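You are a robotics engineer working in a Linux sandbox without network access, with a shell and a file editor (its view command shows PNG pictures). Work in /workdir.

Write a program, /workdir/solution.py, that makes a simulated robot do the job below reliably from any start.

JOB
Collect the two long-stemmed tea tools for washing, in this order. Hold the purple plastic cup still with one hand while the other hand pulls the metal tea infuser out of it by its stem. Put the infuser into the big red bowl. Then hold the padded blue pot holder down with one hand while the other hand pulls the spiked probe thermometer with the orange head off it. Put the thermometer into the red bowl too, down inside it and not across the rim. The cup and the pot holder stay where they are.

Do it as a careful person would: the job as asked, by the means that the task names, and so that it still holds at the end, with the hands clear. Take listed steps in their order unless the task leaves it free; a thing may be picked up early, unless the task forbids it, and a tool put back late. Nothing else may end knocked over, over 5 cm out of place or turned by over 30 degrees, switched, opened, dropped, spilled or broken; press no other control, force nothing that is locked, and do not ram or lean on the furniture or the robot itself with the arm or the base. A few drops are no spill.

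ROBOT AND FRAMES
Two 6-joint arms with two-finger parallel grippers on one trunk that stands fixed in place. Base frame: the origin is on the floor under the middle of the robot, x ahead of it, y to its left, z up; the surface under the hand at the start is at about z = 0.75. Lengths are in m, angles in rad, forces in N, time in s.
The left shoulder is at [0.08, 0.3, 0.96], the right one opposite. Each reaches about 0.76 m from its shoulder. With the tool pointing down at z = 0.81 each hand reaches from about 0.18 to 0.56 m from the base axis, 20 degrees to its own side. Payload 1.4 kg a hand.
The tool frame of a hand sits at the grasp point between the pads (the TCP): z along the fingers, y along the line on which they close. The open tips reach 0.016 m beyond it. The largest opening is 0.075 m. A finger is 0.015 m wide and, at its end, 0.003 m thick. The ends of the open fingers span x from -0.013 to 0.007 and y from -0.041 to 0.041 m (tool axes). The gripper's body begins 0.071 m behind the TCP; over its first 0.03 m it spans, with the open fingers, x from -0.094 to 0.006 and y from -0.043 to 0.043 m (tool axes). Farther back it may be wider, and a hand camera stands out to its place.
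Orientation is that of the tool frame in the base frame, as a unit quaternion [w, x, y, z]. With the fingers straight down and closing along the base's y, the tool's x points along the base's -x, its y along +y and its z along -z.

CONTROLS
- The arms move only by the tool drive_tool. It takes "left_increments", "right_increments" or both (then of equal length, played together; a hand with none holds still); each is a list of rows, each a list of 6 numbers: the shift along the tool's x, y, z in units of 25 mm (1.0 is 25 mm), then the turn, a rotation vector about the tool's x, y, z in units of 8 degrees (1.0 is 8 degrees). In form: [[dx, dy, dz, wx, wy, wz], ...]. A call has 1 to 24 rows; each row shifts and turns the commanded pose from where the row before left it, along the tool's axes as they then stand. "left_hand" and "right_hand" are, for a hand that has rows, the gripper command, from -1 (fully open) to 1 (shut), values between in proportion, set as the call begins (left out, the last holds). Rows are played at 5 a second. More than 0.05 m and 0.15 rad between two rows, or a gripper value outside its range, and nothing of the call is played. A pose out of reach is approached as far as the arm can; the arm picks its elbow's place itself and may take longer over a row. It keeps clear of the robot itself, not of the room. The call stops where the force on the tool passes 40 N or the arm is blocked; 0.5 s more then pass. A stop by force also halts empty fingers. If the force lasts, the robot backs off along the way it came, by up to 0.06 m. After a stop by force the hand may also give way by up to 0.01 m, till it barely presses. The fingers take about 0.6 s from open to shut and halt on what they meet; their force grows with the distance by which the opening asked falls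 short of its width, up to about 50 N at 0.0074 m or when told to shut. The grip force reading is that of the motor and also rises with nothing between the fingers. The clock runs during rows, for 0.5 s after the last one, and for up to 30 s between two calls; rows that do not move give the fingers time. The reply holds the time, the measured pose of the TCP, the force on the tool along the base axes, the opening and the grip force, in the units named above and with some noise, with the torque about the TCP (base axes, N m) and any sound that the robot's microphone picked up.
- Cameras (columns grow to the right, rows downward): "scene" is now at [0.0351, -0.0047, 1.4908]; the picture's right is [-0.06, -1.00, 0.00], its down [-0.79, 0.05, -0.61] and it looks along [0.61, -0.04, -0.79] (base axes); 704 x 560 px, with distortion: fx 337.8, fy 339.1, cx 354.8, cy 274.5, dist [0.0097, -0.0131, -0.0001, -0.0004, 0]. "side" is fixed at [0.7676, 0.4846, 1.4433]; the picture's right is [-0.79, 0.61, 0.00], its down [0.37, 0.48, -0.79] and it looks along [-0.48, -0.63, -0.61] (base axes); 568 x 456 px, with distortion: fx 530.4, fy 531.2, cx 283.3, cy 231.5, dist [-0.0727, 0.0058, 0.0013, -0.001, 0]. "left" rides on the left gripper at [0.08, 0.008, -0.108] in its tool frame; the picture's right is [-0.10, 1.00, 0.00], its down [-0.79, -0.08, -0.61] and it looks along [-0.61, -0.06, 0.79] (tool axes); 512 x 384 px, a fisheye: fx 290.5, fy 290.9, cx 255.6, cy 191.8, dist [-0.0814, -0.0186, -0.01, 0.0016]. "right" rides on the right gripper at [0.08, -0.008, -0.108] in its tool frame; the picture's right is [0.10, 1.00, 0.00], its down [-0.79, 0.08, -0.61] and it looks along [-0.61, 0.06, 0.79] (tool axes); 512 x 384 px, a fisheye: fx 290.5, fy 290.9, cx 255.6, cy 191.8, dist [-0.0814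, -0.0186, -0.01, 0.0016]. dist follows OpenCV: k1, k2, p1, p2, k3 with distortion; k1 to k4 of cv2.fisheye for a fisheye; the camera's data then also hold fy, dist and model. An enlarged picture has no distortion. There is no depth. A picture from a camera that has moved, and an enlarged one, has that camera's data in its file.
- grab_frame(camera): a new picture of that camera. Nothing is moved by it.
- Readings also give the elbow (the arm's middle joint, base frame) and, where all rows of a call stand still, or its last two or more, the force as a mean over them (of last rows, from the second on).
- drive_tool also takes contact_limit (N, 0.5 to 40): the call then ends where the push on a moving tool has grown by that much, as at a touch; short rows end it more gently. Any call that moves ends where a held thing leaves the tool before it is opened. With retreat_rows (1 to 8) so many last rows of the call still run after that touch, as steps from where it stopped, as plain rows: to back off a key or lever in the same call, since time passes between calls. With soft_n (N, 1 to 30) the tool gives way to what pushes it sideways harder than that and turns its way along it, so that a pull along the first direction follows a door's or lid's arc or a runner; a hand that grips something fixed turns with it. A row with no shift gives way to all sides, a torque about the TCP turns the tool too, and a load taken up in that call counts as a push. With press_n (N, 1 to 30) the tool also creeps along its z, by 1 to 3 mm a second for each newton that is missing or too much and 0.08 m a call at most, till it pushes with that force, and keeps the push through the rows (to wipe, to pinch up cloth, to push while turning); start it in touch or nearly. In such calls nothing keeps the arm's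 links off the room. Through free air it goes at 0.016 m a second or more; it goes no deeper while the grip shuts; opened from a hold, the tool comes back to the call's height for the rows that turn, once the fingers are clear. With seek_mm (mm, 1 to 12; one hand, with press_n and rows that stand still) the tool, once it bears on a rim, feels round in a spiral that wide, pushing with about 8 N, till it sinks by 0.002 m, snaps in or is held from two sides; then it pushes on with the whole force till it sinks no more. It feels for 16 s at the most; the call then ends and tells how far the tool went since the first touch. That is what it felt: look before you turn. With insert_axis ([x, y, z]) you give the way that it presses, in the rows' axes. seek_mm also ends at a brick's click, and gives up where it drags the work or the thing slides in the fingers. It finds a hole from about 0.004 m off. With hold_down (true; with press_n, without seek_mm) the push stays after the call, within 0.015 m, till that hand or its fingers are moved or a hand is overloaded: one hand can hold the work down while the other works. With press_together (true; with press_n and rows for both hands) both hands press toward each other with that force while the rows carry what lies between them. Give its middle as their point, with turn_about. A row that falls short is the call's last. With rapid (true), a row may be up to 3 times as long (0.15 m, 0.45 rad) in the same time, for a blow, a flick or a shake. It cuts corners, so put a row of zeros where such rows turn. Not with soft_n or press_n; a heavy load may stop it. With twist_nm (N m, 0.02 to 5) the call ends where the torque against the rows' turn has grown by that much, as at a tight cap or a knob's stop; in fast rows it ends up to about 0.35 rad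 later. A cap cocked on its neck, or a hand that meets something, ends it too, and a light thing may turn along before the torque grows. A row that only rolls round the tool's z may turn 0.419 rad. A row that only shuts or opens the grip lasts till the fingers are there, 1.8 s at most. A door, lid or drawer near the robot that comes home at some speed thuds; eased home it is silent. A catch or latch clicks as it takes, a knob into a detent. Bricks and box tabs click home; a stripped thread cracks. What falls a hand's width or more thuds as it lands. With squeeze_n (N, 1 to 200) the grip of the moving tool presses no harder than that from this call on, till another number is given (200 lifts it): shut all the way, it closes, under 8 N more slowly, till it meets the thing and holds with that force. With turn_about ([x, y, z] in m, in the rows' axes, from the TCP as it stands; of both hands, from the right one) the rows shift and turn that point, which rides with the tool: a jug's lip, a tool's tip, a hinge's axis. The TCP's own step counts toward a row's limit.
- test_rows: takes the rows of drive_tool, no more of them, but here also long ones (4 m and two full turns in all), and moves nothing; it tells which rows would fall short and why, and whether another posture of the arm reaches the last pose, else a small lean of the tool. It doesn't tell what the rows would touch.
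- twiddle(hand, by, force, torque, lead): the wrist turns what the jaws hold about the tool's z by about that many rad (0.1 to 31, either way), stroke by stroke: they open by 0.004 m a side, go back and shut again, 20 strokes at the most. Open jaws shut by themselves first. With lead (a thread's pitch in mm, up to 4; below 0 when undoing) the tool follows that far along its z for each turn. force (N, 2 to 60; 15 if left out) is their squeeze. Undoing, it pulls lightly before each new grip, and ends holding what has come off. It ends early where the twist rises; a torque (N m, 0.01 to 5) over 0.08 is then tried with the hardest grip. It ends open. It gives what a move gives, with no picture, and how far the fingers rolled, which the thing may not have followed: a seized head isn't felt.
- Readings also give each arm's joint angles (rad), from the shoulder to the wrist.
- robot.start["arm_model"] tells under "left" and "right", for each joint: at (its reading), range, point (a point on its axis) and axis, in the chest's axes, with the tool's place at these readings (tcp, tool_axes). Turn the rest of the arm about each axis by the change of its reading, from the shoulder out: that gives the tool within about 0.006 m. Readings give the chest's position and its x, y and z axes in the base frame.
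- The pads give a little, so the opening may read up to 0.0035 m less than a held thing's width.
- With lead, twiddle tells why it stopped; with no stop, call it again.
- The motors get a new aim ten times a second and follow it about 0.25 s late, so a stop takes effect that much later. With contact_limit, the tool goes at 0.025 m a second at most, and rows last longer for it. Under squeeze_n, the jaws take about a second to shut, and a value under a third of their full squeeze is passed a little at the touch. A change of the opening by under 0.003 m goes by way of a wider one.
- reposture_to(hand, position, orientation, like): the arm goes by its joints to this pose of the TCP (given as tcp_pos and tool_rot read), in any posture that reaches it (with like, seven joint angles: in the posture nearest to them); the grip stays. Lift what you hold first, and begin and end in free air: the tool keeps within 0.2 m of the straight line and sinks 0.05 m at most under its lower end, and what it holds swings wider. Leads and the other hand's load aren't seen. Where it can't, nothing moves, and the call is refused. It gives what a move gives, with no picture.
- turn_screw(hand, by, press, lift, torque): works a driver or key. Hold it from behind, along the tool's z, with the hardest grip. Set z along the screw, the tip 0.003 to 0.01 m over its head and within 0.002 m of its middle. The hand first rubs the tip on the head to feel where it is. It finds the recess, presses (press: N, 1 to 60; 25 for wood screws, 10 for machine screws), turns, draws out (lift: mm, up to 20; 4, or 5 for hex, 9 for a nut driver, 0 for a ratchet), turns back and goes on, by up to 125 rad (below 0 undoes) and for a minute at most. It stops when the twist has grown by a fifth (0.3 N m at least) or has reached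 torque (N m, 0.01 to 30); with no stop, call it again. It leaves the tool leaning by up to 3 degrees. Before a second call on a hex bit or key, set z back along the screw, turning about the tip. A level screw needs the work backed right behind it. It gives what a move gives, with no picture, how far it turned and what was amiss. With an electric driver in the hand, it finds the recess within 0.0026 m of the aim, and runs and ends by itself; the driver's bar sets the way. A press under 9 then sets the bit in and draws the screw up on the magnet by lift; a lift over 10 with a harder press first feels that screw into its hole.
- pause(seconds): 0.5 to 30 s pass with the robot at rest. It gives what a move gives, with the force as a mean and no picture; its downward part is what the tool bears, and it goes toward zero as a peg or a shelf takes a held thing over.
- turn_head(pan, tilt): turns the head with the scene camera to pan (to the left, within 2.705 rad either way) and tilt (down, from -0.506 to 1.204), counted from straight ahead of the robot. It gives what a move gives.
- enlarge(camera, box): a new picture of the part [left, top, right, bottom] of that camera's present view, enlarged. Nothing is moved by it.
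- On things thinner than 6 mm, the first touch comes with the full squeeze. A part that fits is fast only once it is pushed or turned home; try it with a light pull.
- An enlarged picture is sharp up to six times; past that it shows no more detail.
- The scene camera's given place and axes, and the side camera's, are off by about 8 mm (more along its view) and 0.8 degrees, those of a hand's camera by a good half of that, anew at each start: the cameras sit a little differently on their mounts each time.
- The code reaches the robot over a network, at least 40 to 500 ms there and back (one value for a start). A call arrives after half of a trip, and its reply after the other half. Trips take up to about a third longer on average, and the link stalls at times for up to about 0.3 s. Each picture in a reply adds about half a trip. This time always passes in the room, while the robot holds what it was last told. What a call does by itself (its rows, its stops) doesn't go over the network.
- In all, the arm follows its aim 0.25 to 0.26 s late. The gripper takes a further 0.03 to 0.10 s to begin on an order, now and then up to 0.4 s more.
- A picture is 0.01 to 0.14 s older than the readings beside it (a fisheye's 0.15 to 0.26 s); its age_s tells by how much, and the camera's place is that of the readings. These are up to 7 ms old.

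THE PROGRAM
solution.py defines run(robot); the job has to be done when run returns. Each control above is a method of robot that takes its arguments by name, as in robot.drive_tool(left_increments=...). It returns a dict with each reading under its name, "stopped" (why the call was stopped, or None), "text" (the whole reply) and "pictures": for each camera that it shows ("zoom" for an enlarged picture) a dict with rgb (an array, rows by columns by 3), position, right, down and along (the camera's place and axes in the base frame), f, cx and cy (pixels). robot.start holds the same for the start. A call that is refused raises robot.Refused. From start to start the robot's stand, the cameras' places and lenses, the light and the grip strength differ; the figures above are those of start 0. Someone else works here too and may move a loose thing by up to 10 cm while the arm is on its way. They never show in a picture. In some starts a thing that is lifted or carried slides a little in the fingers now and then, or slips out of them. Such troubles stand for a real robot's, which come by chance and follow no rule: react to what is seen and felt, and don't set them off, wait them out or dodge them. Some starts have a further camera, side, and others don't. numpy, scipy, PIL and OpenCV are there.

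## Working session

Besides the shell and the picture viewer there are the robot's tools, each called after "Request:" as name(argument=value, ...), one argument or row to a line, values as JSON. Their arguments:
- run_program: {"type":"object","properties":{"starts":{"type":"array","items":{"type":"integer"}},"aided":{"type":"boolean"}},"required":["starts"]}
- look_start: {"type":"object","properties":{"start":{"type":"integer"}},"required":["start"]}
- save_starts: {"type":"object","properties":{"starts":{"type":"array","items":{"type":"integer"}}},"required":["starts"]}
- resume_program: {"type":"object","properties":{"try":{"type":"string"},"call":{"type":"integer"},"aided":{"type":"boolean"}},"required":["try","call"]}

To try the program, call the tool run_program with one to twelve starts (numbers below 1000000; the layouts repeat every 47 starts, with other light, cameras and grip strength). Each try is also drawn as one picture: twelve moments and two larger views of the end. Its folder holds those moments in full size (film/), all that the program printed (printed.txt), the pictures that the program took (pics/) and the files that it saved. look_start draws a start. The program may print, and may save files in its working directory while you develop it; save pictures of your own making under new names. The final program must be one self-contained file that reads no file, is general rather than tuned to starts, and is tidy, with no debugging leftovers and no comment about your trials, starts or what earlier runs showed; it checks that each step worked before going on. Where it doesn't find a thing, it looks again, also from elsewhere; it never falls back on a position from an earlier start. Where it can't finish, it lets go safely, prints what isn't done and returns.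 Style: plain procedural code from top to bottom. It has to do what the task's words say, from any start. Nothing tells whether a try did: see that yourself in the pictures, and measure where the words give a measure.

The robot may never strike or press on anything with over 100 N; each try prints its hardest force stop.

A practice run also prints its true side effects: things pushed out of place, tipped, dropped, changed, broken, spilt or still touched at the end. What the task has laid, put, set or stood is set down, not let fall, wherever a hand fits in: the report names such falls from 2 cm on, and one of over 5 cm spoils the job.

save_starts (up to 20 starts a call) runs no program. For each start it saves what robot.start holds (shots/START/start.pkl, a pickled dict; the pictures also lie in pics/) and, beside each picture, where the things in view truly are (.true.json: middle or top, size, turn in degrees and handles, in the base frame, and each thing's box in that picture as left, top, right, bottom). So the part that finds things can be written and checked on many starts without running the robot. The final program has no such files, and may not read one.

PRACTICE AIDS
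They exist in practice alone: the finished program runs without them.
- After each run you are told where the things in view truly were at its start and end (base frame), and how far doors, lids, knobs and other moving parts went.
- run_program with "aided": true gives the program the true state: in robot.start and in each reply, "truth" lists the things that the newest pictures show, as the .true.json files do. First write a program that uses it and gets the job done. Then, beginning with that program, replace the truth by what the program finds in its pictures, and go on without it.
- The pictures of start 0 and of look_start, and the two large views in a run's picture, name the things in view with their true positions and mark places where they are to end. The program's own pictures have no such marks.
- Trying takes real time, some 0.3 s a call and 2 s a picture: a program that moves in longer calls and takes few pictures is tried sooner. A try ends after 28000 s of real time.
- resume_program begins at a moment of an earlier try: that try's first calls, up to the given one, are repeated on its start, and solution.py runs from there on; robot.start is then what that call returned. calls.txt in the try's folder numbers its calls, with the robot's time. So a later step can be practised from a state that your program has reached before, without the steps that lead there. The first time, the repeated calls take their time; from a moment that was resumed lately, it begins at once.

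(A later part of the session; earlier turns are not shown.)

View /workdir/runs/021_start38/film.png

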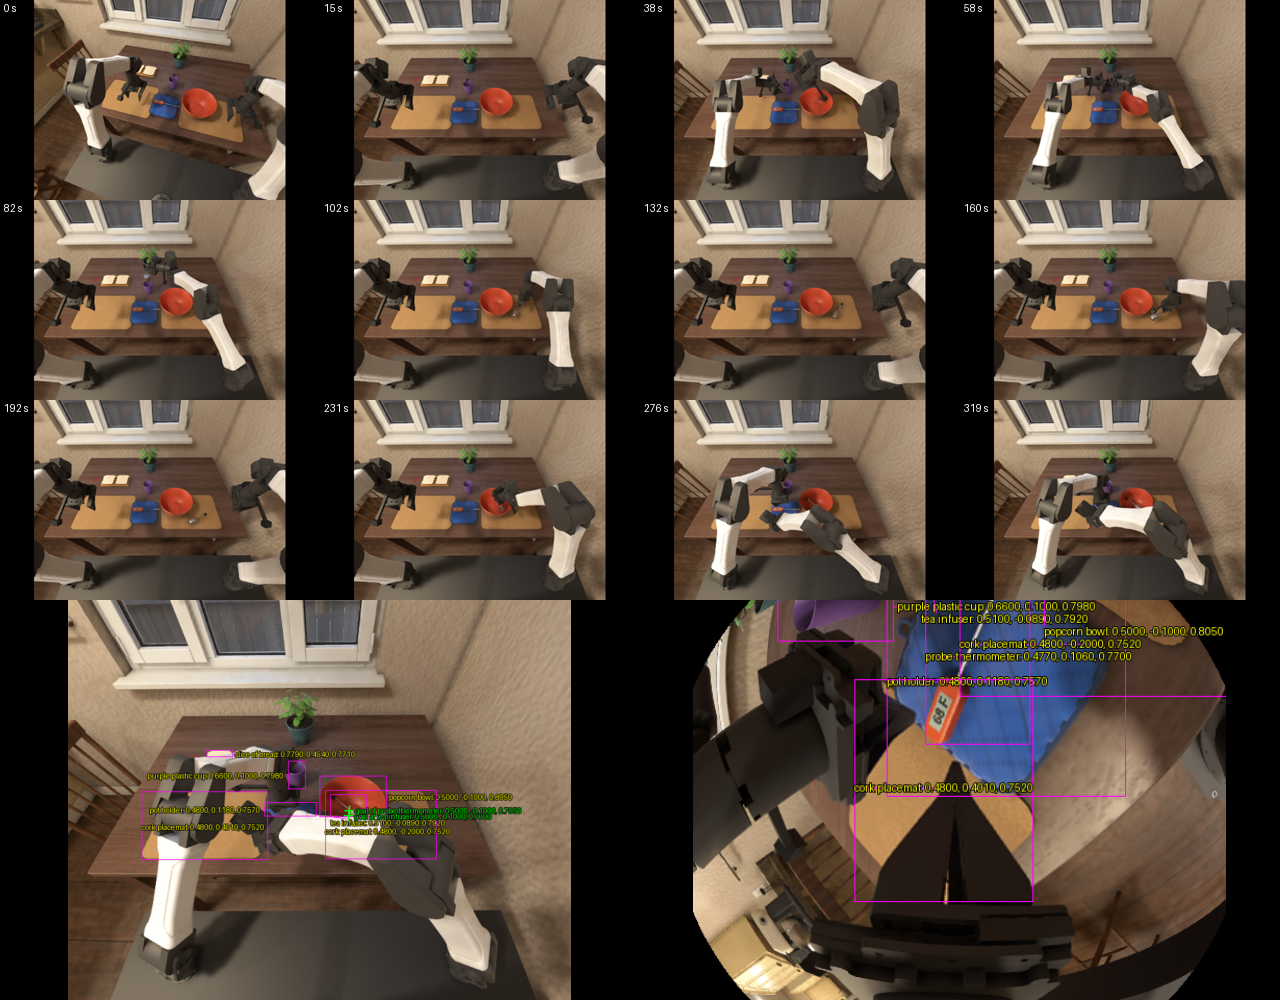

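```bash
cd /workdir && cat build.sh && wc -l src/* && cat src/1_head.py src/2_arm.py src/3_move.py
```

```text
#!/bin/sh
cd /workdir
cat src/[0-9]_*.py > solution.py
[ "$1" = final ] || { cat src/debug.py; echo "FAULT = ${FAULT:-None}"; } >> solution.py
python3 -m py_compile solution.py
  155 src/1_head.py
  141 src/2_arm.py
  180 src/3_move.py
  486 src/4_see.py
  383 src/5_job.py
  111 src/debug.py
 1456 total
"""Takes the tea infuser out of the cup and the thermometer off the pot holder, and lays both in the bowl.

The arms' readings are off by some millimetres and degrees, so every picture refines one estimate that holds
both the arms' errors and the places of the things. Hand poses are searched for against a model of the table.
"""
import cv2
import numpy as np
from scipy.optimize import lsq_linear
from scipy.spatial.distance import cdist
from scipy.spatial.transform import Rotation

UP = np.array([0.0, 0.0, 1.0])
TABLE = 0.75
MAT = 0.004
OPEN, EMPTY = 0.075, 0.0012
OTHER = {'left': 'right', 'right': 'left'}
SIDE = {'left': 1, 'right': -1}
JOINTS = [0, 1, 3, 4, 5, 6]
STIFFNESS = np.array([80, 80, 80, 10, 10, 10])
STRETCH, STRAIGHT_ELBOW = 0.516, 0.24  # From shoulder to wrist with a straight arm, and the elbow's angle then.
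LEAST_BEND = 0.6  # A straighter elbow is too near the end of the reach to be steered.

# Profiles (radius, height over the foot) and sizes of the things.
CUP = np.array([[0.0266, 0], [0.0357, 0.095]])
BOWL = np.array([[0.051, 0], [0.0675, 0.015], [0.0806, 0.03], [0.0913, 0.043], [0.097, 0.06], [0.103, 0.078],
                 [0.107, 0.096], [0.1095, 0.101]])
BOWL_INSIDE = np.array([[0, 0.007], [0.05, 0.007], [0.064, 0.017], [0.077, 0.032], [0.087, 0.045], [0.093, 0.061],
                        [0.099, 0.079], [0.104, 0.101]])
PAD_SIDE, PAD_TOP = 0.184, 0.012
PROBE_TIP = 0.154
KNOB, STEM_GRIP = 0.132, 0.104  # From the end of the infuser's basket.

# Where each unknown lies in the estimate. An arm has six joint offsets, a shift of its base and a small shift and
# turn that hold only near its last picture. A thing has x, y, the height of its foot and its turn.
SLOT = {'left': slice(0, 15), 'right': slice(15, 30), 'scene': slice(30, 36), 'cup': slice(36, 40),
        'bowl': slice(40, 44), 'pad': slice(44, 48), 'head': slice(48, 52)}
ARM_SPREAD = np.r_[0.01, 0.011, 0.008, 0.055, 0.025, 0.05, np.repeat([0.002, 0.0014, 0.005], 3)]
ARM_DRIFT = np.repeat([0.003, 0.008, 0.0015, 0, 0], 3)
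SCENE_SPREAD = np.array([0.008, 0.008, 0.01, 0.015, 0.015, 0.015])
FOOT = {'cup': TABLE, 'bowl': TABLE + MAT, 'pad': TABLE, 'head': TABLE + PAD_TOP}
ROUGH = {'cup': 0.0005, 'bowl': 0.001, 'pad': 0.004, 'head': 0.0006}
COLOUR = {'cup': 'purple', 'bowl': 'red', 'pad': 'blue', 'head': 'red'}

S = {}


class Trouble(Exception):
    """A step that did not work."""


# ---------------------------------------------------------------- geometry

def unit(v):
    return np.asarray(v, float) / np.linalg.norm(v)


def turn(vector):
    return cv2.Rodrigues(np.asarray(vector, float))[0]


def turn_vector(matrix):
    return Rotation.from_matrix(matrix).as_rotvec()


def level(heading):
    return np.array([np.cos(np.radians(heading)), np.sin(np.radians(heading)), 0.0])


def heading_of(v):
    return np.degrees(np.arctan2(v[1], v[0]))


def frame(heading, pitch, roll=0.0):
    """Tool axes that point along a heading and down by a pitch (degrees). Unrolled, the camera is underneath."""
    z = level(heading) * np.cos(np.radians(pitch)) - UP * np.sin(np.radians(pitch))
    y = level(heading + 90)
    return np.column_stack([np.cross(y, z), y, z]) @ turn([0, 0, np.radians(roll)])


def lathe(profile, n=48):
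    a = np.arange(n) * 2 * np.pi / n
    return np.vstack([np.column_stack([r * np.cos(a), r * np.sin(a), np.full(n, z)]) for r, z in profile])


def slab(length, width, corner, heights):
    a = (np.arange(32) + 0.5) * np.pi / 16
    x = np.sign(np.cos(a)) * (length / 2 - corner) + corner * np.cos(a)
    y = np.sign(np.sin(a)) * (width / 2 - corner) + corner * np.sin(a)
    return np.vstack([np.column_stack([x, y, np.full(32, z)]) for z in heights])


def rod(a, b, radius, n):
    return np.column_stack([np.linspace(a, b, n), np.full(n, radius)])


def balls(points, radius):
    return np.column_stack([points, np.full(len(points), radius)])


def moved(spheres, p, R):
    return np.column_stack([spheres[:, :3] @ R.T + p, spheres[:, 3]])


def own_frame(spheres, shape):
    """Origin and axes of a shape, given its spheres somewhere else."""
    a, b = shape[:, :3] - shape[:, :3].mean(0), spheres[:, :3] - spheres[:, :3].mean(0)
    R = Rotation.align_vectors(b, a)[0].as_matrix()
    return spheres[:, :3].mean(0) - R @ shape[:, :3].mean(0), R


def lowest(spheres):
    return (spheres[:, 2] - spheres[:, 3]).min()


def gap(a, b):
    return (cdist(a[:, :3], b[:, :3]) - a[:, 3:] - b[:, 3]).min()


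def from_profile(points, foot, profile):
    """Distance of points from the wall of a round thing."""
    q = np.column_stack([np.hypot(*(points[:, :2] - foot[:2]).T), points[:, 2] - foot[2]])[:, None] - profile[:-1]
    edge = np.diff(profile, axis=0)
    t = np.clip((q * edge).sum(2) / (edge * edge).sum(1), 0, 1)
    return np.linalg.norm(q - t[..., None] * edge, axis=2).min(1)


SHAPE = {'cup': lathe(CUP), 'bowl': lathe(BOWL), 'pad': slab(PAD_SIDE, PAD_SIDE, 0.034, [0.005, 0.009]),
         'head': np.vstack([slab(0.0756, 0.0274, 0.0128, [0.004, 0.0123]), slab(0.068, 0.02, 0.009, [0.0005, 0.0165])])}

# Both tools as spheres, lying along x: the infuser from its basket's end, the thermometer from its head's middle.
INFUSER = np.vstack([balls(lathe([(0.018, h) for h in (0.002, 0.023, 0.044)], 10)[:, [2, 0, 1]], 0.002),
                     rod([0.05, 0, 0], [0.12, 0, 0], 0.003, 8), rod([0.13, 0, 0], [0.134, 0, 0], 0.009, 2)])
THERMOMETER = np.vstack([balls(slab(0.06, 0.012, 0.0055, [0])[::2], 0.008),
                         rod([0.04, 0, 0], [PROBE_TIP - 0.002, 0, 0], 0.002, 12)])

# For a thin part and for the thermometer's head: the opening to get round it, and the widths that it may read in the grip.
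THIN, THICK = dict(opening=0.032, widths=(EMPTY, 0.009)), dict(opening=0.05, widths=(0.012, 0.033))

# The tools in their order: where one may be held when it lies (the best place first), the squeeze, and the least area of
# the bowl's red that it covers.
TOOLS = {'infuser': dict(shape=INFUSER, holds=[dict(THIN, x=x) for x in (0.085, 0.105, 0.068)], squeeze=40, area=0.0005),
         'thermometer': dict(shape=THERMOMETER, holds=[dict(THICK, x=0.008)] + [dict(THIN, x=x) for x in (0.06, 0.095)],
                             squeeze=30, area=0.0002)}


def place(name):
    x, y, z, yaw = S['x'][SLOT[name]]
    return np.array([x, y, z]), turn([0, 0, yaw])


def surface(point):
    """The height of what lies under a point: the pot holder, or else the table with or without a mat."""
    foot, R = place('pad')
    return TABLE + (PAD_TOP if np.abs((point - foot) @ R)[:2].max() < PAD_SIDE / 2 else MAT / 2)


# ---------------------------------------------------------------- the arms and the room they need

def joints(hand):
    return S['joints'][hand].copy()


def shoulder(hand):
    return S['chest'] + S['model'][hand]['point'][1]


def chain(hand, q):
    """TCP, tool axes, joint points and joint axes of the arm model at the angles q."""
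    model = S['model'][hand]
    R, t, points, axes = np.eye(3), S['chest'], [], []
    for k in JOINTS:
        points.append(R @ model['point'][k] + t)
        axes.append(R @ model['axis'][k])
        R = R @ turn(model['axis'][k] * (q[k] - model['at'][k]))
        t = points[-1] - R @ model['point'][k]
    return R @ model['tcp'] + t, R @ model['tool_axes'].T, np.array(points), np.array(axes)


def jacobian(p, points, axes):
    return np.vstack([np.cross(axes, p - points).T, 0.2 * axes.T])


def read_pose(hand):
    return np.array(S['now'][hand + '_tcp_pos']), Rotation.from_quat(np.roll(S['now'][hand + '_tool_rot'], -1)).as_matrix()


def note(reply):
    """Takes over new readings. The tool's pose is read more finely than the joints, so it corrects them."""
    S['now'] = reply
    for hand in OTHER:
        q, (p, R) = np.array(reply[hand + '_joint angles'], float), read_pose(hand)
        at, axes_now, points, axes = chain(hand, q)
        J, error = jacobian(at, points, axes), np.r_[p - at, 0.2 * turn_vector(R @ axes_now.T)]
        S['joints'][hand] = q + np.insert(np.linalg.solve(J.T @ J + 1e-3 * np.eye(6), J.T @ error), 2, 0)


def base_shift(hand, error):
    """The readings are calibrated at the start pose: there, this shift makes up for the joints' offsets."""
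    return error[6:9] - S['levers'][hand] @ error[:6]


def true_chain(hand, q, x=None):
    error = (S['x'] if x is None else x)[SLOT[hand]]
    p, R, points, axes = chain(hand, q + np.insert(error[:6], 2, 0))
    shift = base_shift(hand, error) + error[9:12]
    return p + shift, turn(error[12:]) @ R, points + shift, axes


def pose(hand):
    return true_chain(hand, joints(hand))[:2]


def limits(hand, points):
    """The joints' usable ranges. The elbow must stay bent, truly and as read, and by about the same angle."""
    low, high = S['model'][hand]['range'].T + np.array([[0.06], [-0.06]])
    farther = base_shift(hand, S['x'][SLOT[hand]]) @ unit(points[3] - points[1])
    read = np.linspace(LEAST_BEND, 1.6, 400)
    true = STRAIGHT_ELBOW + 2 * np.arccos(np.minimum(1, np.cos((read - STRAIGHT_ELBOW) / 2) + farther / STRETCH))
    low[[3, 5]] = read[np.argmax((true > LEAST_BEND) & (np.abs(true - read) < 0.33))], 0.25
    high[[4, 5]] = 1.25, 2.9
    return low, high


def solve(hand, p, R, q):
    """Joint angles near q that bring the tool nearest to a pose, and by how much they miss it."""
    step = np.zeros(6)
    for _ in range(20):
        q = q + np.insert(step * min(1, 0.5 / (np.abs(step).max() + 1e-9)), 2, 0)
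        at, axes_now, points, axes = true_chain(hand, q)
        low, high = limits(hand, points)
        error = np.r_[p - at, 0.2 * cv2.Rodrigues(R @ axes_now.T)[0][:, 0]]
        damped = np.vstack([jacobian(at, points, axes), (0.003 + 0.3 * np.linalg.norm(error)) * np.eye(6)])
        step = lsq_linear(damped, np.r_[error, np.zeros(6)], ((low - q)[JOINTS], (high - q)[JOINTS]), 'bvls').x
        if np.abs(step).max() < 5e-4:
            break
    return q, np.linalg.norm(error)


def strain(hand, q):
    """Grows towards 1 for each joint that nears the end of its range."""
    low, high = limits(hand, true_chain(hand, q)[2])
    return np.exp(-np.minimum(q - low, high - q)[JOINTS] / 0.08).sum()


def finger():
    points = []
    for z in np.linspace(0.0145, -0.067, 10):
        edge, thick = np.interp(z, [-0.058, 0.016], [-0.094, -0.011]), np.interp(z, [-0.058, 0.016], [0.025, 0.003])
        for x in np.linspace(edge + 0.0015, 0.0075, 2 + int((0.009 - edge) / 0.012)):
            points += [[x, y, z] for y in ([0.0015, thick - 0.0015] if thick > 0.005 else [thick / 2])]
    return balls(np.array(points), 0.002)


FINGER = finger()
RAILS = balls(np.array([[x, y, z] for x in np.linspace(-0.089, 0.003, 9) for y in np.linspace(-0.04, 0.04, 8)
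                        for z in (-0.071, -0.087) if z > -0.08 or abs(y) > 0.039 or abs(x + 0.043) > 0.045]), 0.006)
MOTOR = rod([-0.044, 0, -0.11], [-0.044, 0, -0.19], 0.035, 4)
LENS = np.vstack([rod([-0.01, 0, -0.118], [0.075, 0, -0.118], 0.008, 9), [[0.086, 0, -0.116, 0.016]]])


def parts(hand, q, opening):
    """The arm as groups of spheres: two fingers, rails, motor, camera, three links and what the hand holds."""
    p, R, points, _ = true_chain(hand, q)
    one = FINGER + [0, opening / 2, 0, 0]
    lens = LENS + np.outer(np.linspace(0, 1, len(LENS)), [0, S['eye'][hand]['position'][1], 0, 0])
    groups = [moved(g, p, R) for g in (one, one * [1, -1, 1, 1], RAILS, MOTOR, lens)]
    groups += [rod(points[1], points[2], 0.05, 5), rod(points[2], points[3], 0.045, 7), rod(points[3], points[4], 0.04, 3)]
    return groups + ([moved(S['load'][hand], p, R)] if hand in S['load'] else [])


def body(hand, q=None, opening=None):
    return np.vstack(parts(hand, joints(hand) if q is None else q,
                           S['now'][hand + '_gripper_width'] if opening is None else opening))


def room(spheres, skip=()):
    """The least distance of spheres from the table and the things on it."""
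    spheres = spheres[spheres[:, 2] - spheres[:, 3] < TABLE + 0.19]
    if not len(spheres):
        return 0.04
    P, away = spheres[:, :3], [np.full(len(spheres), 0.08)]
    if 'table' not in skip:
        away.append(P[:, 2] - TABLE - MAT)
    if 'bowl' not in skip:
        foot = place('bowl')[0]
        away.append(from_profile(P, foot, np.vstack([[0, 0.004], BOWL[1:]]) - [0.002, 0]) - 0.003)
    if 'cup' not in skip:
        foot = place('cup')[0]
        away.append(from_profile(P, foot, CUP))
    if 'pad' not in skip:
        foot, R = place('pad')
        out = np.abs((P - foot) @ R) - [PAD_SIDE / 2, PAD_SIDE / 2, PAD_TOP]
        away.append(np.linalg.norm(np.maximum(out, 0), axis=1) + np.minimum(out.max(1), 0))
    least = (np.min(away, 0) - spheres[:, 3]).min()
    return min([least, 0.04] + [gap(spheres, s) for name, s in S['lying'].items() if name not in skip])


# ---------------------------------------------------------------- moving

def call(robot, **arguments):
    note(robot.drive_tool(**arguments))
    return not S['now']['stopped'] and 'out of reach' not in S['now']['text']


def friction_band(hand, q):
    """How far each joint's aim must lead before the joint follows."""
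    points = chain(hand, q)[2]
    return np.array([0.0035, 0.025 * np.linalg.norm((points[4] - points[1])[:2]), 0, 0.006, 0.006, 0.004, 0.003])


def between(hand, route, step):
    """Joint angles along a route, at most a step of the tool apart."""
    path = []
    for a, b in zip(route, route[1:]):
        (p, R), (p2, R2) = chain(hand, a)[:2], chain(hand, b)[:2]
        span = max(np.linalg.norm(p2 - p), np.linalg.norm(turn_vector(R.T @ R2)) / 4, np.abs(b - a).max() / 8, 1e-6)
        path += list(np.linspace(a, b, int(np.ceil(span / step)) + 1)[1:])
    return path


def drive(robot, hand, route, step=0.025, free=True):
    """Plays a route of joint angles, leading each joint by its friction; returns how far off the tool ends.

    What the joints then lack is sag in free air, which later moves keep making up for; else it is a push to undo.
    """
    q, slack = joints(hand), S['slack'][hand]
    p, R = chain(hand, q + slack)[:2]
    rows = []
    for goal in between(hand, [q] + route, step):
        band = friction_band(hand, goal)
        q, slack = goal, np.clip(slack + 12 * (goal - q), -band, band)
        p2, R2 = chain(hand, q + slack)[:2]
        w = turn_vector(R.T @ R2)
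        n = 1 + int(max(np.linalg.norm(p2 - p) / (1.8 * step), np.linalg.norm(w) / 0.14))
        for _ in range(n):
            rows.append((np.r_[R.T @ (p2 - p) / 0.025, w / np.radians(8)] / n).tolist())
            R = R @ turn(w / n)
        p = p2
    rows += [[0.0] * 6] * 2
    for i in range(0, len(rows), 24):
        if not call(robot, **{hand + '_increments': rows[i:i + 24]}):
            S['slack'][hand] = np.zeros(7)
            raise Trouble('the %s arm was stopped: %s' % (hand, S['now']['stopped'] or 'out of reach'))
    S['slack'][hand] = slack if free else q + slack - joints(hand)
    if hand in S['load'] and S['now'][hand + '_gripper_width'] < EMPTY:
        raise Trouble('the %s hand has lost its load' % hand)
    return np.linalg.norm(chain(hand, q)[0] - chain(hand, joints(hand))[0])


def line(hand, p, R):
    """Postures along a straight line from where the tool is to a pose."""
    p0, R0 = pose(hand)
    w, route = turn_vector(R0.T @ R), [joints(hand)]
    for t in np.linspace(0, 1, 2 + int(np.linalg.norm(p - p0) / 0.02))[1:]:
        route.append(solve(hand, p0 + t * (p - p0), R0 @ turn(t * w), route[-1])[0])
    return route[1:]


def straight(robot, hand, p, R, within=0.012, step=0.007):
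    """Moves the tool along a line through free air and corrects until it is that near."""
    for _ in range(4):
        route = line(hand, p, R)
        if np.linalg.norm(true_chain(hand, route[-1])[0] - p) > within + 0.006:
            raise Trouble('the %s hand cannot reach that far' % hand)
        miss = drive(robot, hand, route, step)
        if not within < miss < 0.03:
            break
    if miss > within + 0.004:
        raise Trouble('the %s hand did not get where it was sent' % hand)


def posture(hand, p, R):
    return solve(hand, p, R, S['model'][hand]['at'])


def park_posture(hand):
    return posture(hand, np.array([0.34, 0.37 * SIDE[hand], TABLE + 0.25]), frame(0, 75))[0]


def way_to(hand, goal):
    """The shortest of some routes to a posture that keeps clear of the things and the other arm."""
    start, other = joints(hand), body(OTHER[hand])

    def free(q):
        spheres = body(hand, q)
        return min(room(spheres), gap(spheres, other))

    def raised(q, height, back):
        p, R = true_chain(hand, q)[:2]
        return solve(hand, p + height * UP - back * unit((p - shoulder(hand)) * [1, 1, 0]), R, q)[0]

    routes = [[]]
    for height, back in ((0.05, 0), (0.1, 0), (0.06, 0.06), (0.15, 0.05)):
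        a, b = raised(start, height, back), raised(goal, height, back)
        routes += [[a], [b], [a, b]]
    routes.append([a, park_posture(hand), b])
    ends, best = min(free(start), free(goal)), (-1, [])
    for via in routes:
        path = between(hand, [start] + via + [goal], 0.02)
        margins = [free(q) - min(0.025, ends - 0.004 + 0.004 * min(i, len(path) - 1 - i)) for i, q in enumerate(path)]
        if min(margins) > best[0]:
            best = min(margins), via
        if best[0] >= 0:
            break
    return best[1] + [goal]


def travel(robot, hand, p, R):
    if drive(robot, hand, way_to(hand, posture(hand, p, R)[0])) > 0.045:
        raise Trouble('the %s arm was held up' % hand)


def back_out(robot, hand):
    """If the hand is at work on something, it lets go and leaves by the way noted for that."""
    if hand in S['exit']:
        opening, shift = S['exit'].pop(hand)
        if opening:
            open_to(robot, hand, opening)
        p, R = pose(hand)
        drive(robot, hand, line(hand, p + shift, R), 0.008)


def park(robot, hand):
    back_out(robot, hand)
    if np.abs(joints(hand) - park_posture(hand)).max() > 0.1:
        drive(robot, hand, way_to(hand, park_posture(hand)))


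def open_to(robot, hand, opening):
    call(robot, **{hand + '_increments': [[0.0] * 6] * 3, hand + '_hand': float(1 - 2 * opening / OPEN)})


def grip(robot, hand, squeeze, widths):
    """Shuts the fingers and tells whether they hold something of the right width."""
    call(robot, squeeze_n=squeeze, **{hand + '_increments': [[0.0] * 6] * 7, hand + '_hand': 1.0})
    return widths[0] < S['now'][hand + '_gripper_width'] < widths[1]


def lower(robot, hand, pose_at):
    """Comes down in small steps until the hand no longer follows, and eases off; pose_at maps a height to a pose."""
    lagged = False
    for up in np.arange(0.022, -0.03, -0.006):
        p, R = pose_at(up)
        before = pose(hand)[0][2]
        drive(robot, hand, line(hand, p, R), 0.004, free=False)
        now = pose(hand)[0][2]
        if now - p[2] > 0.005 and (up < 0.006 or (lagged and before - now < 0.003)):
            break
        lagged = now - p[2] > 0.004
    drive(robot, hand, [joints(hand)], free=False)


def search(cost, bounds, tries=300, near=None):
    """The cheapest point found in a box: spread samples first, then ever smaller steps from the best."""
    rng, (low, high) = S['random'], np.array(bounds, float).T
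    samples = rng.uniform(low, high, (tries // 3, len(low))) if near is None else [near]
    least, best = min(((cost(v), v) for v in samples), key=lambda pair: pair[0])
    for spread in np.geomspace(0.25 if near is None else 0.08, 0.02, tries):
        v = np.clip(best + spread * (high - low) * rng.normal(size=len(low)) * (rng.random(len(low)) < 0.5), low, high)
        value = cost(v)
        if value < least:
            least, best = value, v
    return best, least


def effort(hand, p, R, q=None, leeway=0.0):
    """The posture for a pose, and a cost that grows as the pose nears or leaves the arm's reach."""
    q, miss = solve(hand, p, R, S['model'][hand]['at'] if q is None else q)
    return q, 150 * max(0, miss - leeway) + 0.3 * strain(hand, q)


def penalty(gaps):
    """Grows as gaps shrink; one gap of nothing costs 1."""
    gaps = np.array(gaps)
    return np.sum(np.exp(-np.maximum(gaps, 0) / 0.006) - np.minimum(gaps, 0) / 0.006)
```

```bash
cd /workdir && cat src/5_job.py
```

```text
# ---------------------------------------------------------------- out of the cup

def cup_pose(heading, pitch, height, back=0.0):
    return place('cup')[0] + height * UP - (0.012 + back) * level(heading), frame(heading, pitch)


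def stem_pose(heading, pitch, up=0.0):
    R = frame(heading, pitch)
    return place('cup')[0] + (0.004 + STEM_GRIP + up) * UP - 0.009 * R[:, 2], R


def plan_pull(near=None, settled=0):
    """How the left hand holds the cup and the right one takes the stem; so many values of an earlier plan are kept."""
    def cost(v):
        q, total = effort('left', *cup_pose(*v[:3]))
        total += effort('left', *cup_pose(*v[:3], 0.03), q, 0.003)[1] / 2
        left, holding = parts('left', q, OPEN), body('left', q, 0.066)
        gaps, q = [room(np.vstack(left[:2]), ['cup', 'infuser']), room(np.vstack(left[2:]))], None
        for up in (0, 0.04, 0.07, 0.11):
            q, value = effort('right', *stem_pose(*v[3:], up), q, 0.08 * up)
            total += value / (3 if up else 1)
            right = parts('right', q, 0.005 if up else 0.016)
            gaps += [room(np.vstack(right[2:]), ['infuser']), gap(np.vstack(right), holding if up else np.vstack(left))]
        return total + penalty(gaps) + 4 * (v[2] - 0.05) + 0.002 * v[3]

    bounds = [(-110, -35), (12, 38), (0.05, 0.068), (0, 90), (-2, 9)]
    bounds[:settled] = [(near[k], near[k]) for k in range(settled)]
    v, value = search(cost, bounds, 300 if near is None else 100 - 15 * settled, near)
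    print('plan_pull', v.round(3), round(value, 2))
    if value > 8:
        raise Trouble('both hands do not fit at the cup')
    return v


def load(hand, name):
    """Notes that a tool, which lay at a known place, now rides in a hand."""
    p, R = pose(hand)
    S['load'][hand] = moved(S['lying'].pop(name), -p @ R, R.T)
    S[name] = hand


def pull_infuser(robot):
    """The left hand waits beside the cup, the right one comes round the stem, the left holds, the right pulls."""
    for hand, opening in (('right', 0.04), ('left', OPEN)):
        heading = heading_of(place('cup')[0] - shoulder(hand))
        open_to(robot, hand, opening)
        travel(robot, hand, place('cup')[0] + 0.23 * UP - 0.2 * level(heading), frame(heading, 50))
        look(robot, hand, 'cup')
    plan = plan_pull()
    p, R = cup_pose(*plan[:3], 0.06)
    travel(robot, 'left', p + 0.01 * UP, R)
    look(robot, 'left', 'cup')
    plan = plan_pull(plan)
    travel(robot, 'right', *stem_pose(*plan[3:], 0.055))
    look(robot, 'left', 'cup')
    S['exit']['right'] = 0.03, 0.06 * UP
    straight(robot, 'right', *stem_pose(*plan[3:], 0.016))
    look(robot, 'right', 'cup')
    plan = plan_pull(plan, 2)
    straight(robot, 'right', *stem_pose(*plan[3:]), within=0.003)
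    open_to(robot, 'right', 0.016)

    S['exit']['left'] = OPEN, 0.012 * UP - 0.055 * level(plan[0])
    straight(robot, 'left', *cup_pose(*plan[:3], 0.028))
    look(robot, 'left', 'cup')
    straight(robot, 'left', *cup_pose(*plan[:3]), within=0.004)
    if not grip(robot, 'left', 9, (0.052, 0.072)):
        raise Trouble('the cup is not in the grip')
    S['P'] = loosened(S['P'], 'cup', 0.1)
    absorb(take(robot, 'right'), ['cup'])

    p, R = stem_pose(*plan_pull(plan, 3)[3:])
    for _ in range(4):
        straight(robot, 'right', p, R, within=0.004)
        if grip(robot, 'right', TOOLS['infuser']['squeeze'], THIN['widths']):
            break
        on_knob = S['now']['right_gripper_width'] > 0.005
        p = p + 0.004 * (-UP if on_knob else R[:, 2])
        open_to(robot, 'right', 0.024)
    else:
        raise Trouble('the stem is not in the grip')
    load('right', 'infuser')
    S['exit']['right'] = None, 0.1 * UP
    p, R = pose('right')
    straight(robot, 'right', p + 0.12 * UP, R, within=0.022)
    del S['exit']['right']
    park(robot, 'left')


# ---------------------------------------------------------------- off the pot holder or the table

def pick_pose(name, hold, back, pitch, lean, up=0.0):
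    """From above and across a lying tool, with the fingertips just over what it lies on."""
    origin, axes = own_frame(S['lying'][name], TOOLS[name]['shape'])
    heading, p = heading_of(axes[:, 0]) + back, origin + hold['x'] * axes[:, 0]
    R = turn(np.radians(lean) * level(heading)) @ frame(heading, pitch)
    tips = p + np.array([[x, side * hold['opening'] / 2, 0.016] for x in (-0.011, 0.007) for side in (1, -1)]) @ R.T
    return p + R[:, 2] / R[2, 2] * (max(0, lowest(S['lying'][name]) + 0.002 - tips[:, 2].min()) + up), R


def plan_pick(name):
    """Which hand takes a lying tool, and how. A hand that has not reached into the bowl is the last choice."""
    def cost(hand, hold, back, v):
        p, R = pick_pose(name, hold, back, *v)
        q, total = effort(hand, p, R)
        groups = parts(hand, q, hold['opening'])
        q, value = effort(hand, *pick_pose(name, hold, back, *v, 0.05), q)
        gaps = [room(np.vstack(groups[:2]), [name, 'table', 'pad']), room(np.vstack(groups[2:])), room(body(hand, q), [name])]
        shallow = max(0, (origin + hold['x'] * axes[:, 0] - p) @ R[:, 2] - 0.011)
        return total + value + penalty(gaps) + 600 * shallow + 3e-4 * ((v[0] - 78) ** 2 + v[1] ** 2) + 0.002 * back

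    origin, axes = own_frame(S['lying'][name], TOOLS[name]['shape'])
    best = (9, None, None)
    for rank, hold in enumerate(TOOLS[name]['holds']):
        for hand in OTHER if best[0] > 1 else ():
            for back in (0, 180):
                v, value = search(lambda v: cost(hand, hold, back, v), [(35, 115), (-45, 45)], 60)
                dislike = value + 0.3 * rank + 5 * (hand == S['too_short'])
                if value < 2.6 and dislike < best[0]:
                    best = dislike, hand, (hold, back, *v)
    print('plan_pick', best)
    if not best[1]:
        raise Trouble('the %s lies where no hand can take it' % name)
    return best[1:]


def press_pose(u, v, heading, pitch, roll, up=0.0):
    foot, axes = place('pad')
    R = frame(heading, pitch, roll)
    corner = min((R @ [x, 0, 0.016] for x in (-0.011, 0.007)), key=lambda point: point[2])
    return foot + axes @ [u, v, PAD_TOP + up] - corner, R


def plan_press(hand, pick):
    """Where a hand presses on the pot holder, clear of the other one as that takes the thermometer."""
    def cost(v):
        q, total = effort(hand, *press_pose(*v))
        total += effort(hand, *press_pose(*v, 0.05), q)[1]
        groups = parts(hand, q, 0)
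        gaps = [room(np.vstack(groups[:2]), ['pad', 'table']) - 0.006, room(np.vstack(groups[2:])) - 0.004,
                gap(lifted, np.vstack(groups)) - 0.006] + [gap(spheres, np.vstack(groups)) - 0.01 for spheres in other]
        return total + penalty(gaps) + 2e-4 * (v[3] - 85) ** 2 + 20 * (v[0] ** 2 + v[1] ** 2)

    other = [body(OTHER[hand], posture(OTHER[hand], *pick_pose('thermometer', *pick, up))[0], 0.05) for up in (0, 0.05)]
    lifted = S['lying']['thermometer'] + [0, 0, 0.04, 0]
    radial = heading_of(place('pad')[0] - shoulder(hand))
    v, value = search(cost, [(-0.062, 0.062), (-0.062, 0.062), (radial - 60, radial + 60), (45, 90), (-140, 140)], 450)
    print('plan_press', v.round(3), round(value, 2))
    if value > 8:
        raise Trouble('both hands do not fit at the pot holder')
    return v


def hold_pad(robot, hand, pick):
    """Sets the shut fingertips on the pot holder and lets the joints' aims lead as far as a push of 5 N needs."""
    press = plan_press(hand, pick)
    open_to(robot, hand, 0)
    travel(robot, hand, *press_pose(*press, 0.07))
    before = layout()
    if 'pad' not in absorb(take(robot, hand), things()) + survey(robot)[1] or np.abs(layout() - before).max() > 0.02:
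        raise Trouble('things have been moved')
    S['exit'][hand] = None, 0.05 * UP
    straight(robot, hand, *press_pose(*press, 0.008), within=0.006)
    p, R = press_pose(*press)
    q = line(hand, p, R)[-1]
    _, _, points, axes = true_chain(hand, q)
    drive(robot, hand, [q, q + np.insert(np.cross(axes, p - points) @ (-5 * UP) / STIFFNESS, 2, 0)], 0.004, free=False)
    off = pose(hand)[0] - p
    print('press', off.round(4), S['now'][hand + '_ft_force'])
    if off[2] < -0.009 or np.linalg.norm(off) > 0.02:
        raise Trouble('the pot holder is not held down')


def from_under_rim(name):
    """How far a lying tool has to be drawn away from the bowl before it can be lifted."""
    out = (S['lying'][name][:, :3] - place('bowl')[0]) * [1, 1, 0]
    distance = np.linalg.norm(out, axis=1) - S['lying'][name][:, 3]
    return (0.12 - distance.min()) * (distance.min() < 0.102) * unit(out[distance.argmin()])


def pick_up(robot, name):
    """Takes a lying tool. If it is the thermometer on the pot holder, the other hand holds that down meanwhile."""
    hand, pick = plan_pick(name)
    hold = pick[0]
    if name == 'thermometer' and any(surface(point) == TABLE + PAD_TOP for point in S['lying'][name][:, :3]):
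        hold_pad(robot, OTHER[hand], pick)
    open_to(robot, hand, hold['opening'])
    for up in (0.09, 0.035):
        travel(robot, hand, *pick_pose(name, *pick, up))
        look(robot, hand, 'head' if name == 'thermometer' else None)
    S['exit'][hand] = hold['opening'], pick_pose(name, *pick, 0.05)[0] - pick_pose(name, *pick)[0]
    straight(robot, hand, *pick_pose(name, *pick), within=0.003)
    if not grip(robot, hand, TOOLS[name]['squeeze'], hold['widths']):
        raise Trouble('the %s is not in the grip' % name)
    if name == 'thermometer':
        S['P'] = loosened(S['P'], 'head', 0.1)
        absorb(take(robot, hand), ['head'])
    aside, (p, R) = from_under_rim(name), pick_pose(name, *pick, 0.05)
    load(hand, name)
    del S['exit'][hand]
    if aside.any():
        straight(robot, hand, pose(hand)[0] + aside + 0.01 * UP, R)
    straight(robot, hand, p + aside, R)
    park(robot, OTHER[hand])


# ---------------------------------------------------------------- into the bowl

def resting(shape, heading, slope, aside):
    """Origin and axes of a tool that lies at a slope in the bowl, as low as it can."""
    R = turn([0, 0, np.radians(heading)]) @ turn([0, -np.radians(slope), 0])
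    spheres = moved(shape, aside * R[:, 1], R)
    shifts = np.outer(np.linspace(-0.1, 0.0, 101), level(heading))
    r = np.linalg.norm(spheres[:, :2] + shifts[:, None, :2], axis=2)
    wall = np.interp(r + 0.7 * spheres[:, 3], *BOWL_INSIDE.T, right=1)
    heights = (wall + 0.8 * spheres[:, 3] - spheres[:, 2]).max(1)
    return place('bowl')[0] + aside * R[:, 1] + shifts[heights.argmin()] + heights.min() * UP, R


def carry_pose(name, origin, axes, lean):
    """The pose of the hand that puts its tool at an origin and axes, with the fingers leaning to one side."""
    held_at, held_axes = own_frame(S['load'][S[name]], TOOLS[name]['shape'])
    along = held_axes[:, 0]
    upward = unit(along[2] * along - UP)
    R = axes @ turn([np.radians(lean), 0, 0]) @ np.array([along, np.cross(upward, along), upward])
    return origin - R @ held_at, R


def lay_pose(name, heading, slope, aside, lean, up=0.0):
    origin, axes = resting(TOOLS[name]['shape'], heading, slope, aside)
    return carry_pose(name, origin + up * UP - 0.003 * level(heading), axes, lean)


def release_opening(hand):
    return max(0.026, S['now'][hand + '_gripper_width'] + 0.015)


def plan_lay(name):
    """Which way a tool is laid in the bowl, and the cost of that. The first lies across the way the second will come."""
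    def cost(v):
        q, total = effort(S[name], *lay_pose(name, *v))
        groups = parts(S[name], q, release_opening(S[name]))
        q, value = effort(S[name], *lay_pose(name, *v, 0.07), q)
        gaps = [room(np.vstack(groups[:-1])) - 0.004, room(body(S[name], q)), room(groups[-1], ['bowl', 'table'])]
        total += 0.3 * abs(level(v[0]) @ unit(place('bowl')[0] - shoulder('left'))) * (name == 'infuser')
        return total + value + penalty(gaps) + 0.02 * (v[1] - 22) + 2e-4 * v[3] ** 2 + 2500 * v[2] ** 2

    v, value = search(cost, [(-180, 180), (22, 36), (-0.015, 0.015), (-35, 35)], 360)
    print('lay', v.round(3), round(value, 2))
    return v, value


def put_down(robot, name, pose_at):
    """Lowers a held tool until it rests, lets it go and leaves; pose_at maps a height over the goal to a pose."""
    hand = S[name]
    S['exit'][hand] = None, 0.07 * UP
    lower(robot, hand, pose_at)
    S['lying'][name] = moved(S['load'].pop(hand), *pose(hand))
    S[name] = 'unknown'
    open_to(robot, hand, release_opening(hand))
    park(robot, hand)


def aside_pose(name, x, y, heading, up=0.0):
    axes = turn([0, 0, np.radians(heading)])
    height = TABLE + MAT + up - lowest(TOOLS[name]['shape'])
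    return carry_pose(name, np.array([x, y, height]) - TOOLS[name]['holds'][0]['x'] * axes[:, 0], axes, 0)


def set_aside(robot, name):
    """Lays a held tool on a free part of the table, as near the middle as there is room."""
    def cost(v):
        q, total = effort(hand, *aside_pose(name, *v))
        return total + penalty([room(body(hand, q, OPEN), ['table']) - 0.015]) + 3 * abs(v[1])

    hand = S[name]
    v = search(cost, [(0.42, 0.56), (-0.4, 0.4), (-180, 180)])[0]
    travel(robot, hand, *aside_pose(name, *v, 0.06))
    straight(robot, hand, *aside_pose(name, *v, 0.028))
    put_down(robot, name, lambda up: aside_pose(name, *v, up))


def lay_in_bowl(robot, name):
    hand, (v, value) = S[name], plan_lay(name)
    if value > 4.5:
        S['too_short'] = hand
        set_aside(robot, name)
        raise Trouble('the %s hand cannot reach into the bowl with that grip' % hand)
    travel(robot, hand, *lay_pose(name, *v, 0.11))
    look(robot, hand, 'bowl')
    S['exit'][hand] = None, 0.07 * UP
    straight(robot, hand, *lay_pose(name, *v, 0.045), step=0.012)
    look(robot, hand, 'bowl')
    straight(robot, hand, *lay_pose(name, *v, 0.028), within=0.006)
    put_down(robot, name, lambda up: lay_pose(name, *v, up))
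    origin, R = resting(TOOLS[name]['shape'], v[0], 10, v[2])
    S['laid'][name] = moved(TOOLS[name]['shape'], origin - place('bowl')[0], R)


# ---------------------------------------------------------------- the job

def begin(robot):
    start = robot.start
    S.update(infuser='unknown', thermometer='out', filling=1.0, x=np.zeros(52), P=np.eye(52), found=set(),
             joints={}, load={}, lying={}, laid={}, exit={}, slack={hand: np.zeros(7) for hand in OTHER},
             model={hand: {key: np.array(value, float) for key, value in start['arm_model'][hand].items()} for hand in OTHER},
             chest=np.array(start['chest position']), too_short=None, tried=[], random=np.random.default_rng(0))
    note(start)
    S['levers'] = {hand: jacobian(p, points, axes)[:3] for hand in OTHER for p, _, points, axes in [chain(hand, joints(hand))]}
    S['eye'] = {hand: find_eye(hand, start['pictures'][hand]) for hand in OTHER}
    S['looked'] = {hand: joints(hand) for hand in OTHER}
    for hand in OTHER:
        reset(hand, 0, ARM_SPREAD)
        S['exit'][hand] = None, 0.07 * UP
    face(robot, 0)


def clear_hands(robot):
    """Notes which tool has slipped out, if any, and takes both hands out of the way."""
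    for name, tool in TOOLS.items():
        if S[name] in OTHER and not grip(robot, S[name], tool['squeeze'], (EMPTY, OPEN)):
            del S['load'][S[name]]
            S[name] = 'unknown'
    if S['infuser'] == 'out':
        S['infuser'] = 'unknown'
    hands = sorted(OTHER, key=lambda hand: (hand not in S['load'], hand == 'left'))
    for hand in hands:
        back_out(robot, hand)
    if S['found']:
        survey(robot)
    for hand in hands:
        park(robot, hand)


def collect(robot, name):
    """Brings a tool into the bowl from wherever it now is."""
    if S[name] == 'unknown':
        find_tool(robot, name)
    if S[name] != 'bowl':
        S['filling'] = filling(find_things(robot))
    if S[name] == 'cup':
        pull_infuser(robot)
    if S[name] == 'out':
        pick_up(robot, name)
    if S[name] in OTHER:
        lay_in_bowl(robot, name)
        find_tool(robot, name)
    if S[name] != 'bowl':
        raise Trouble('the %s is not in the bowl' % name)


def do_job(robot):
    clear_hands(robot)
    for name in TOOLS:
        collect(robot, name)


def let_go(robot):
    clear_hands(robot)
    for name in TOOLS:
        if S[name] in OTHER:
            set_aside(robot, name)
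    for hand in OTHER:
        open_to(robot, hand, OPEN)


def keep_trying(robot, work, tries):
    for _ in range(tries):
        try:
            work(robot)
            return
        except (Trouble, robot.Refused) as trouble:
            print('Trouble:', trouble)


def run(robot):
    begin(robot)
    keep_trying(robot, do_job, 8)
    keep_trying(robot, let_go, 3)
    for name in TOOLS:
        print('The %s is in the bowl.' % name if S[name] == 'bowl' else 'Not done: the %s is not in the bowl.' % name)
```

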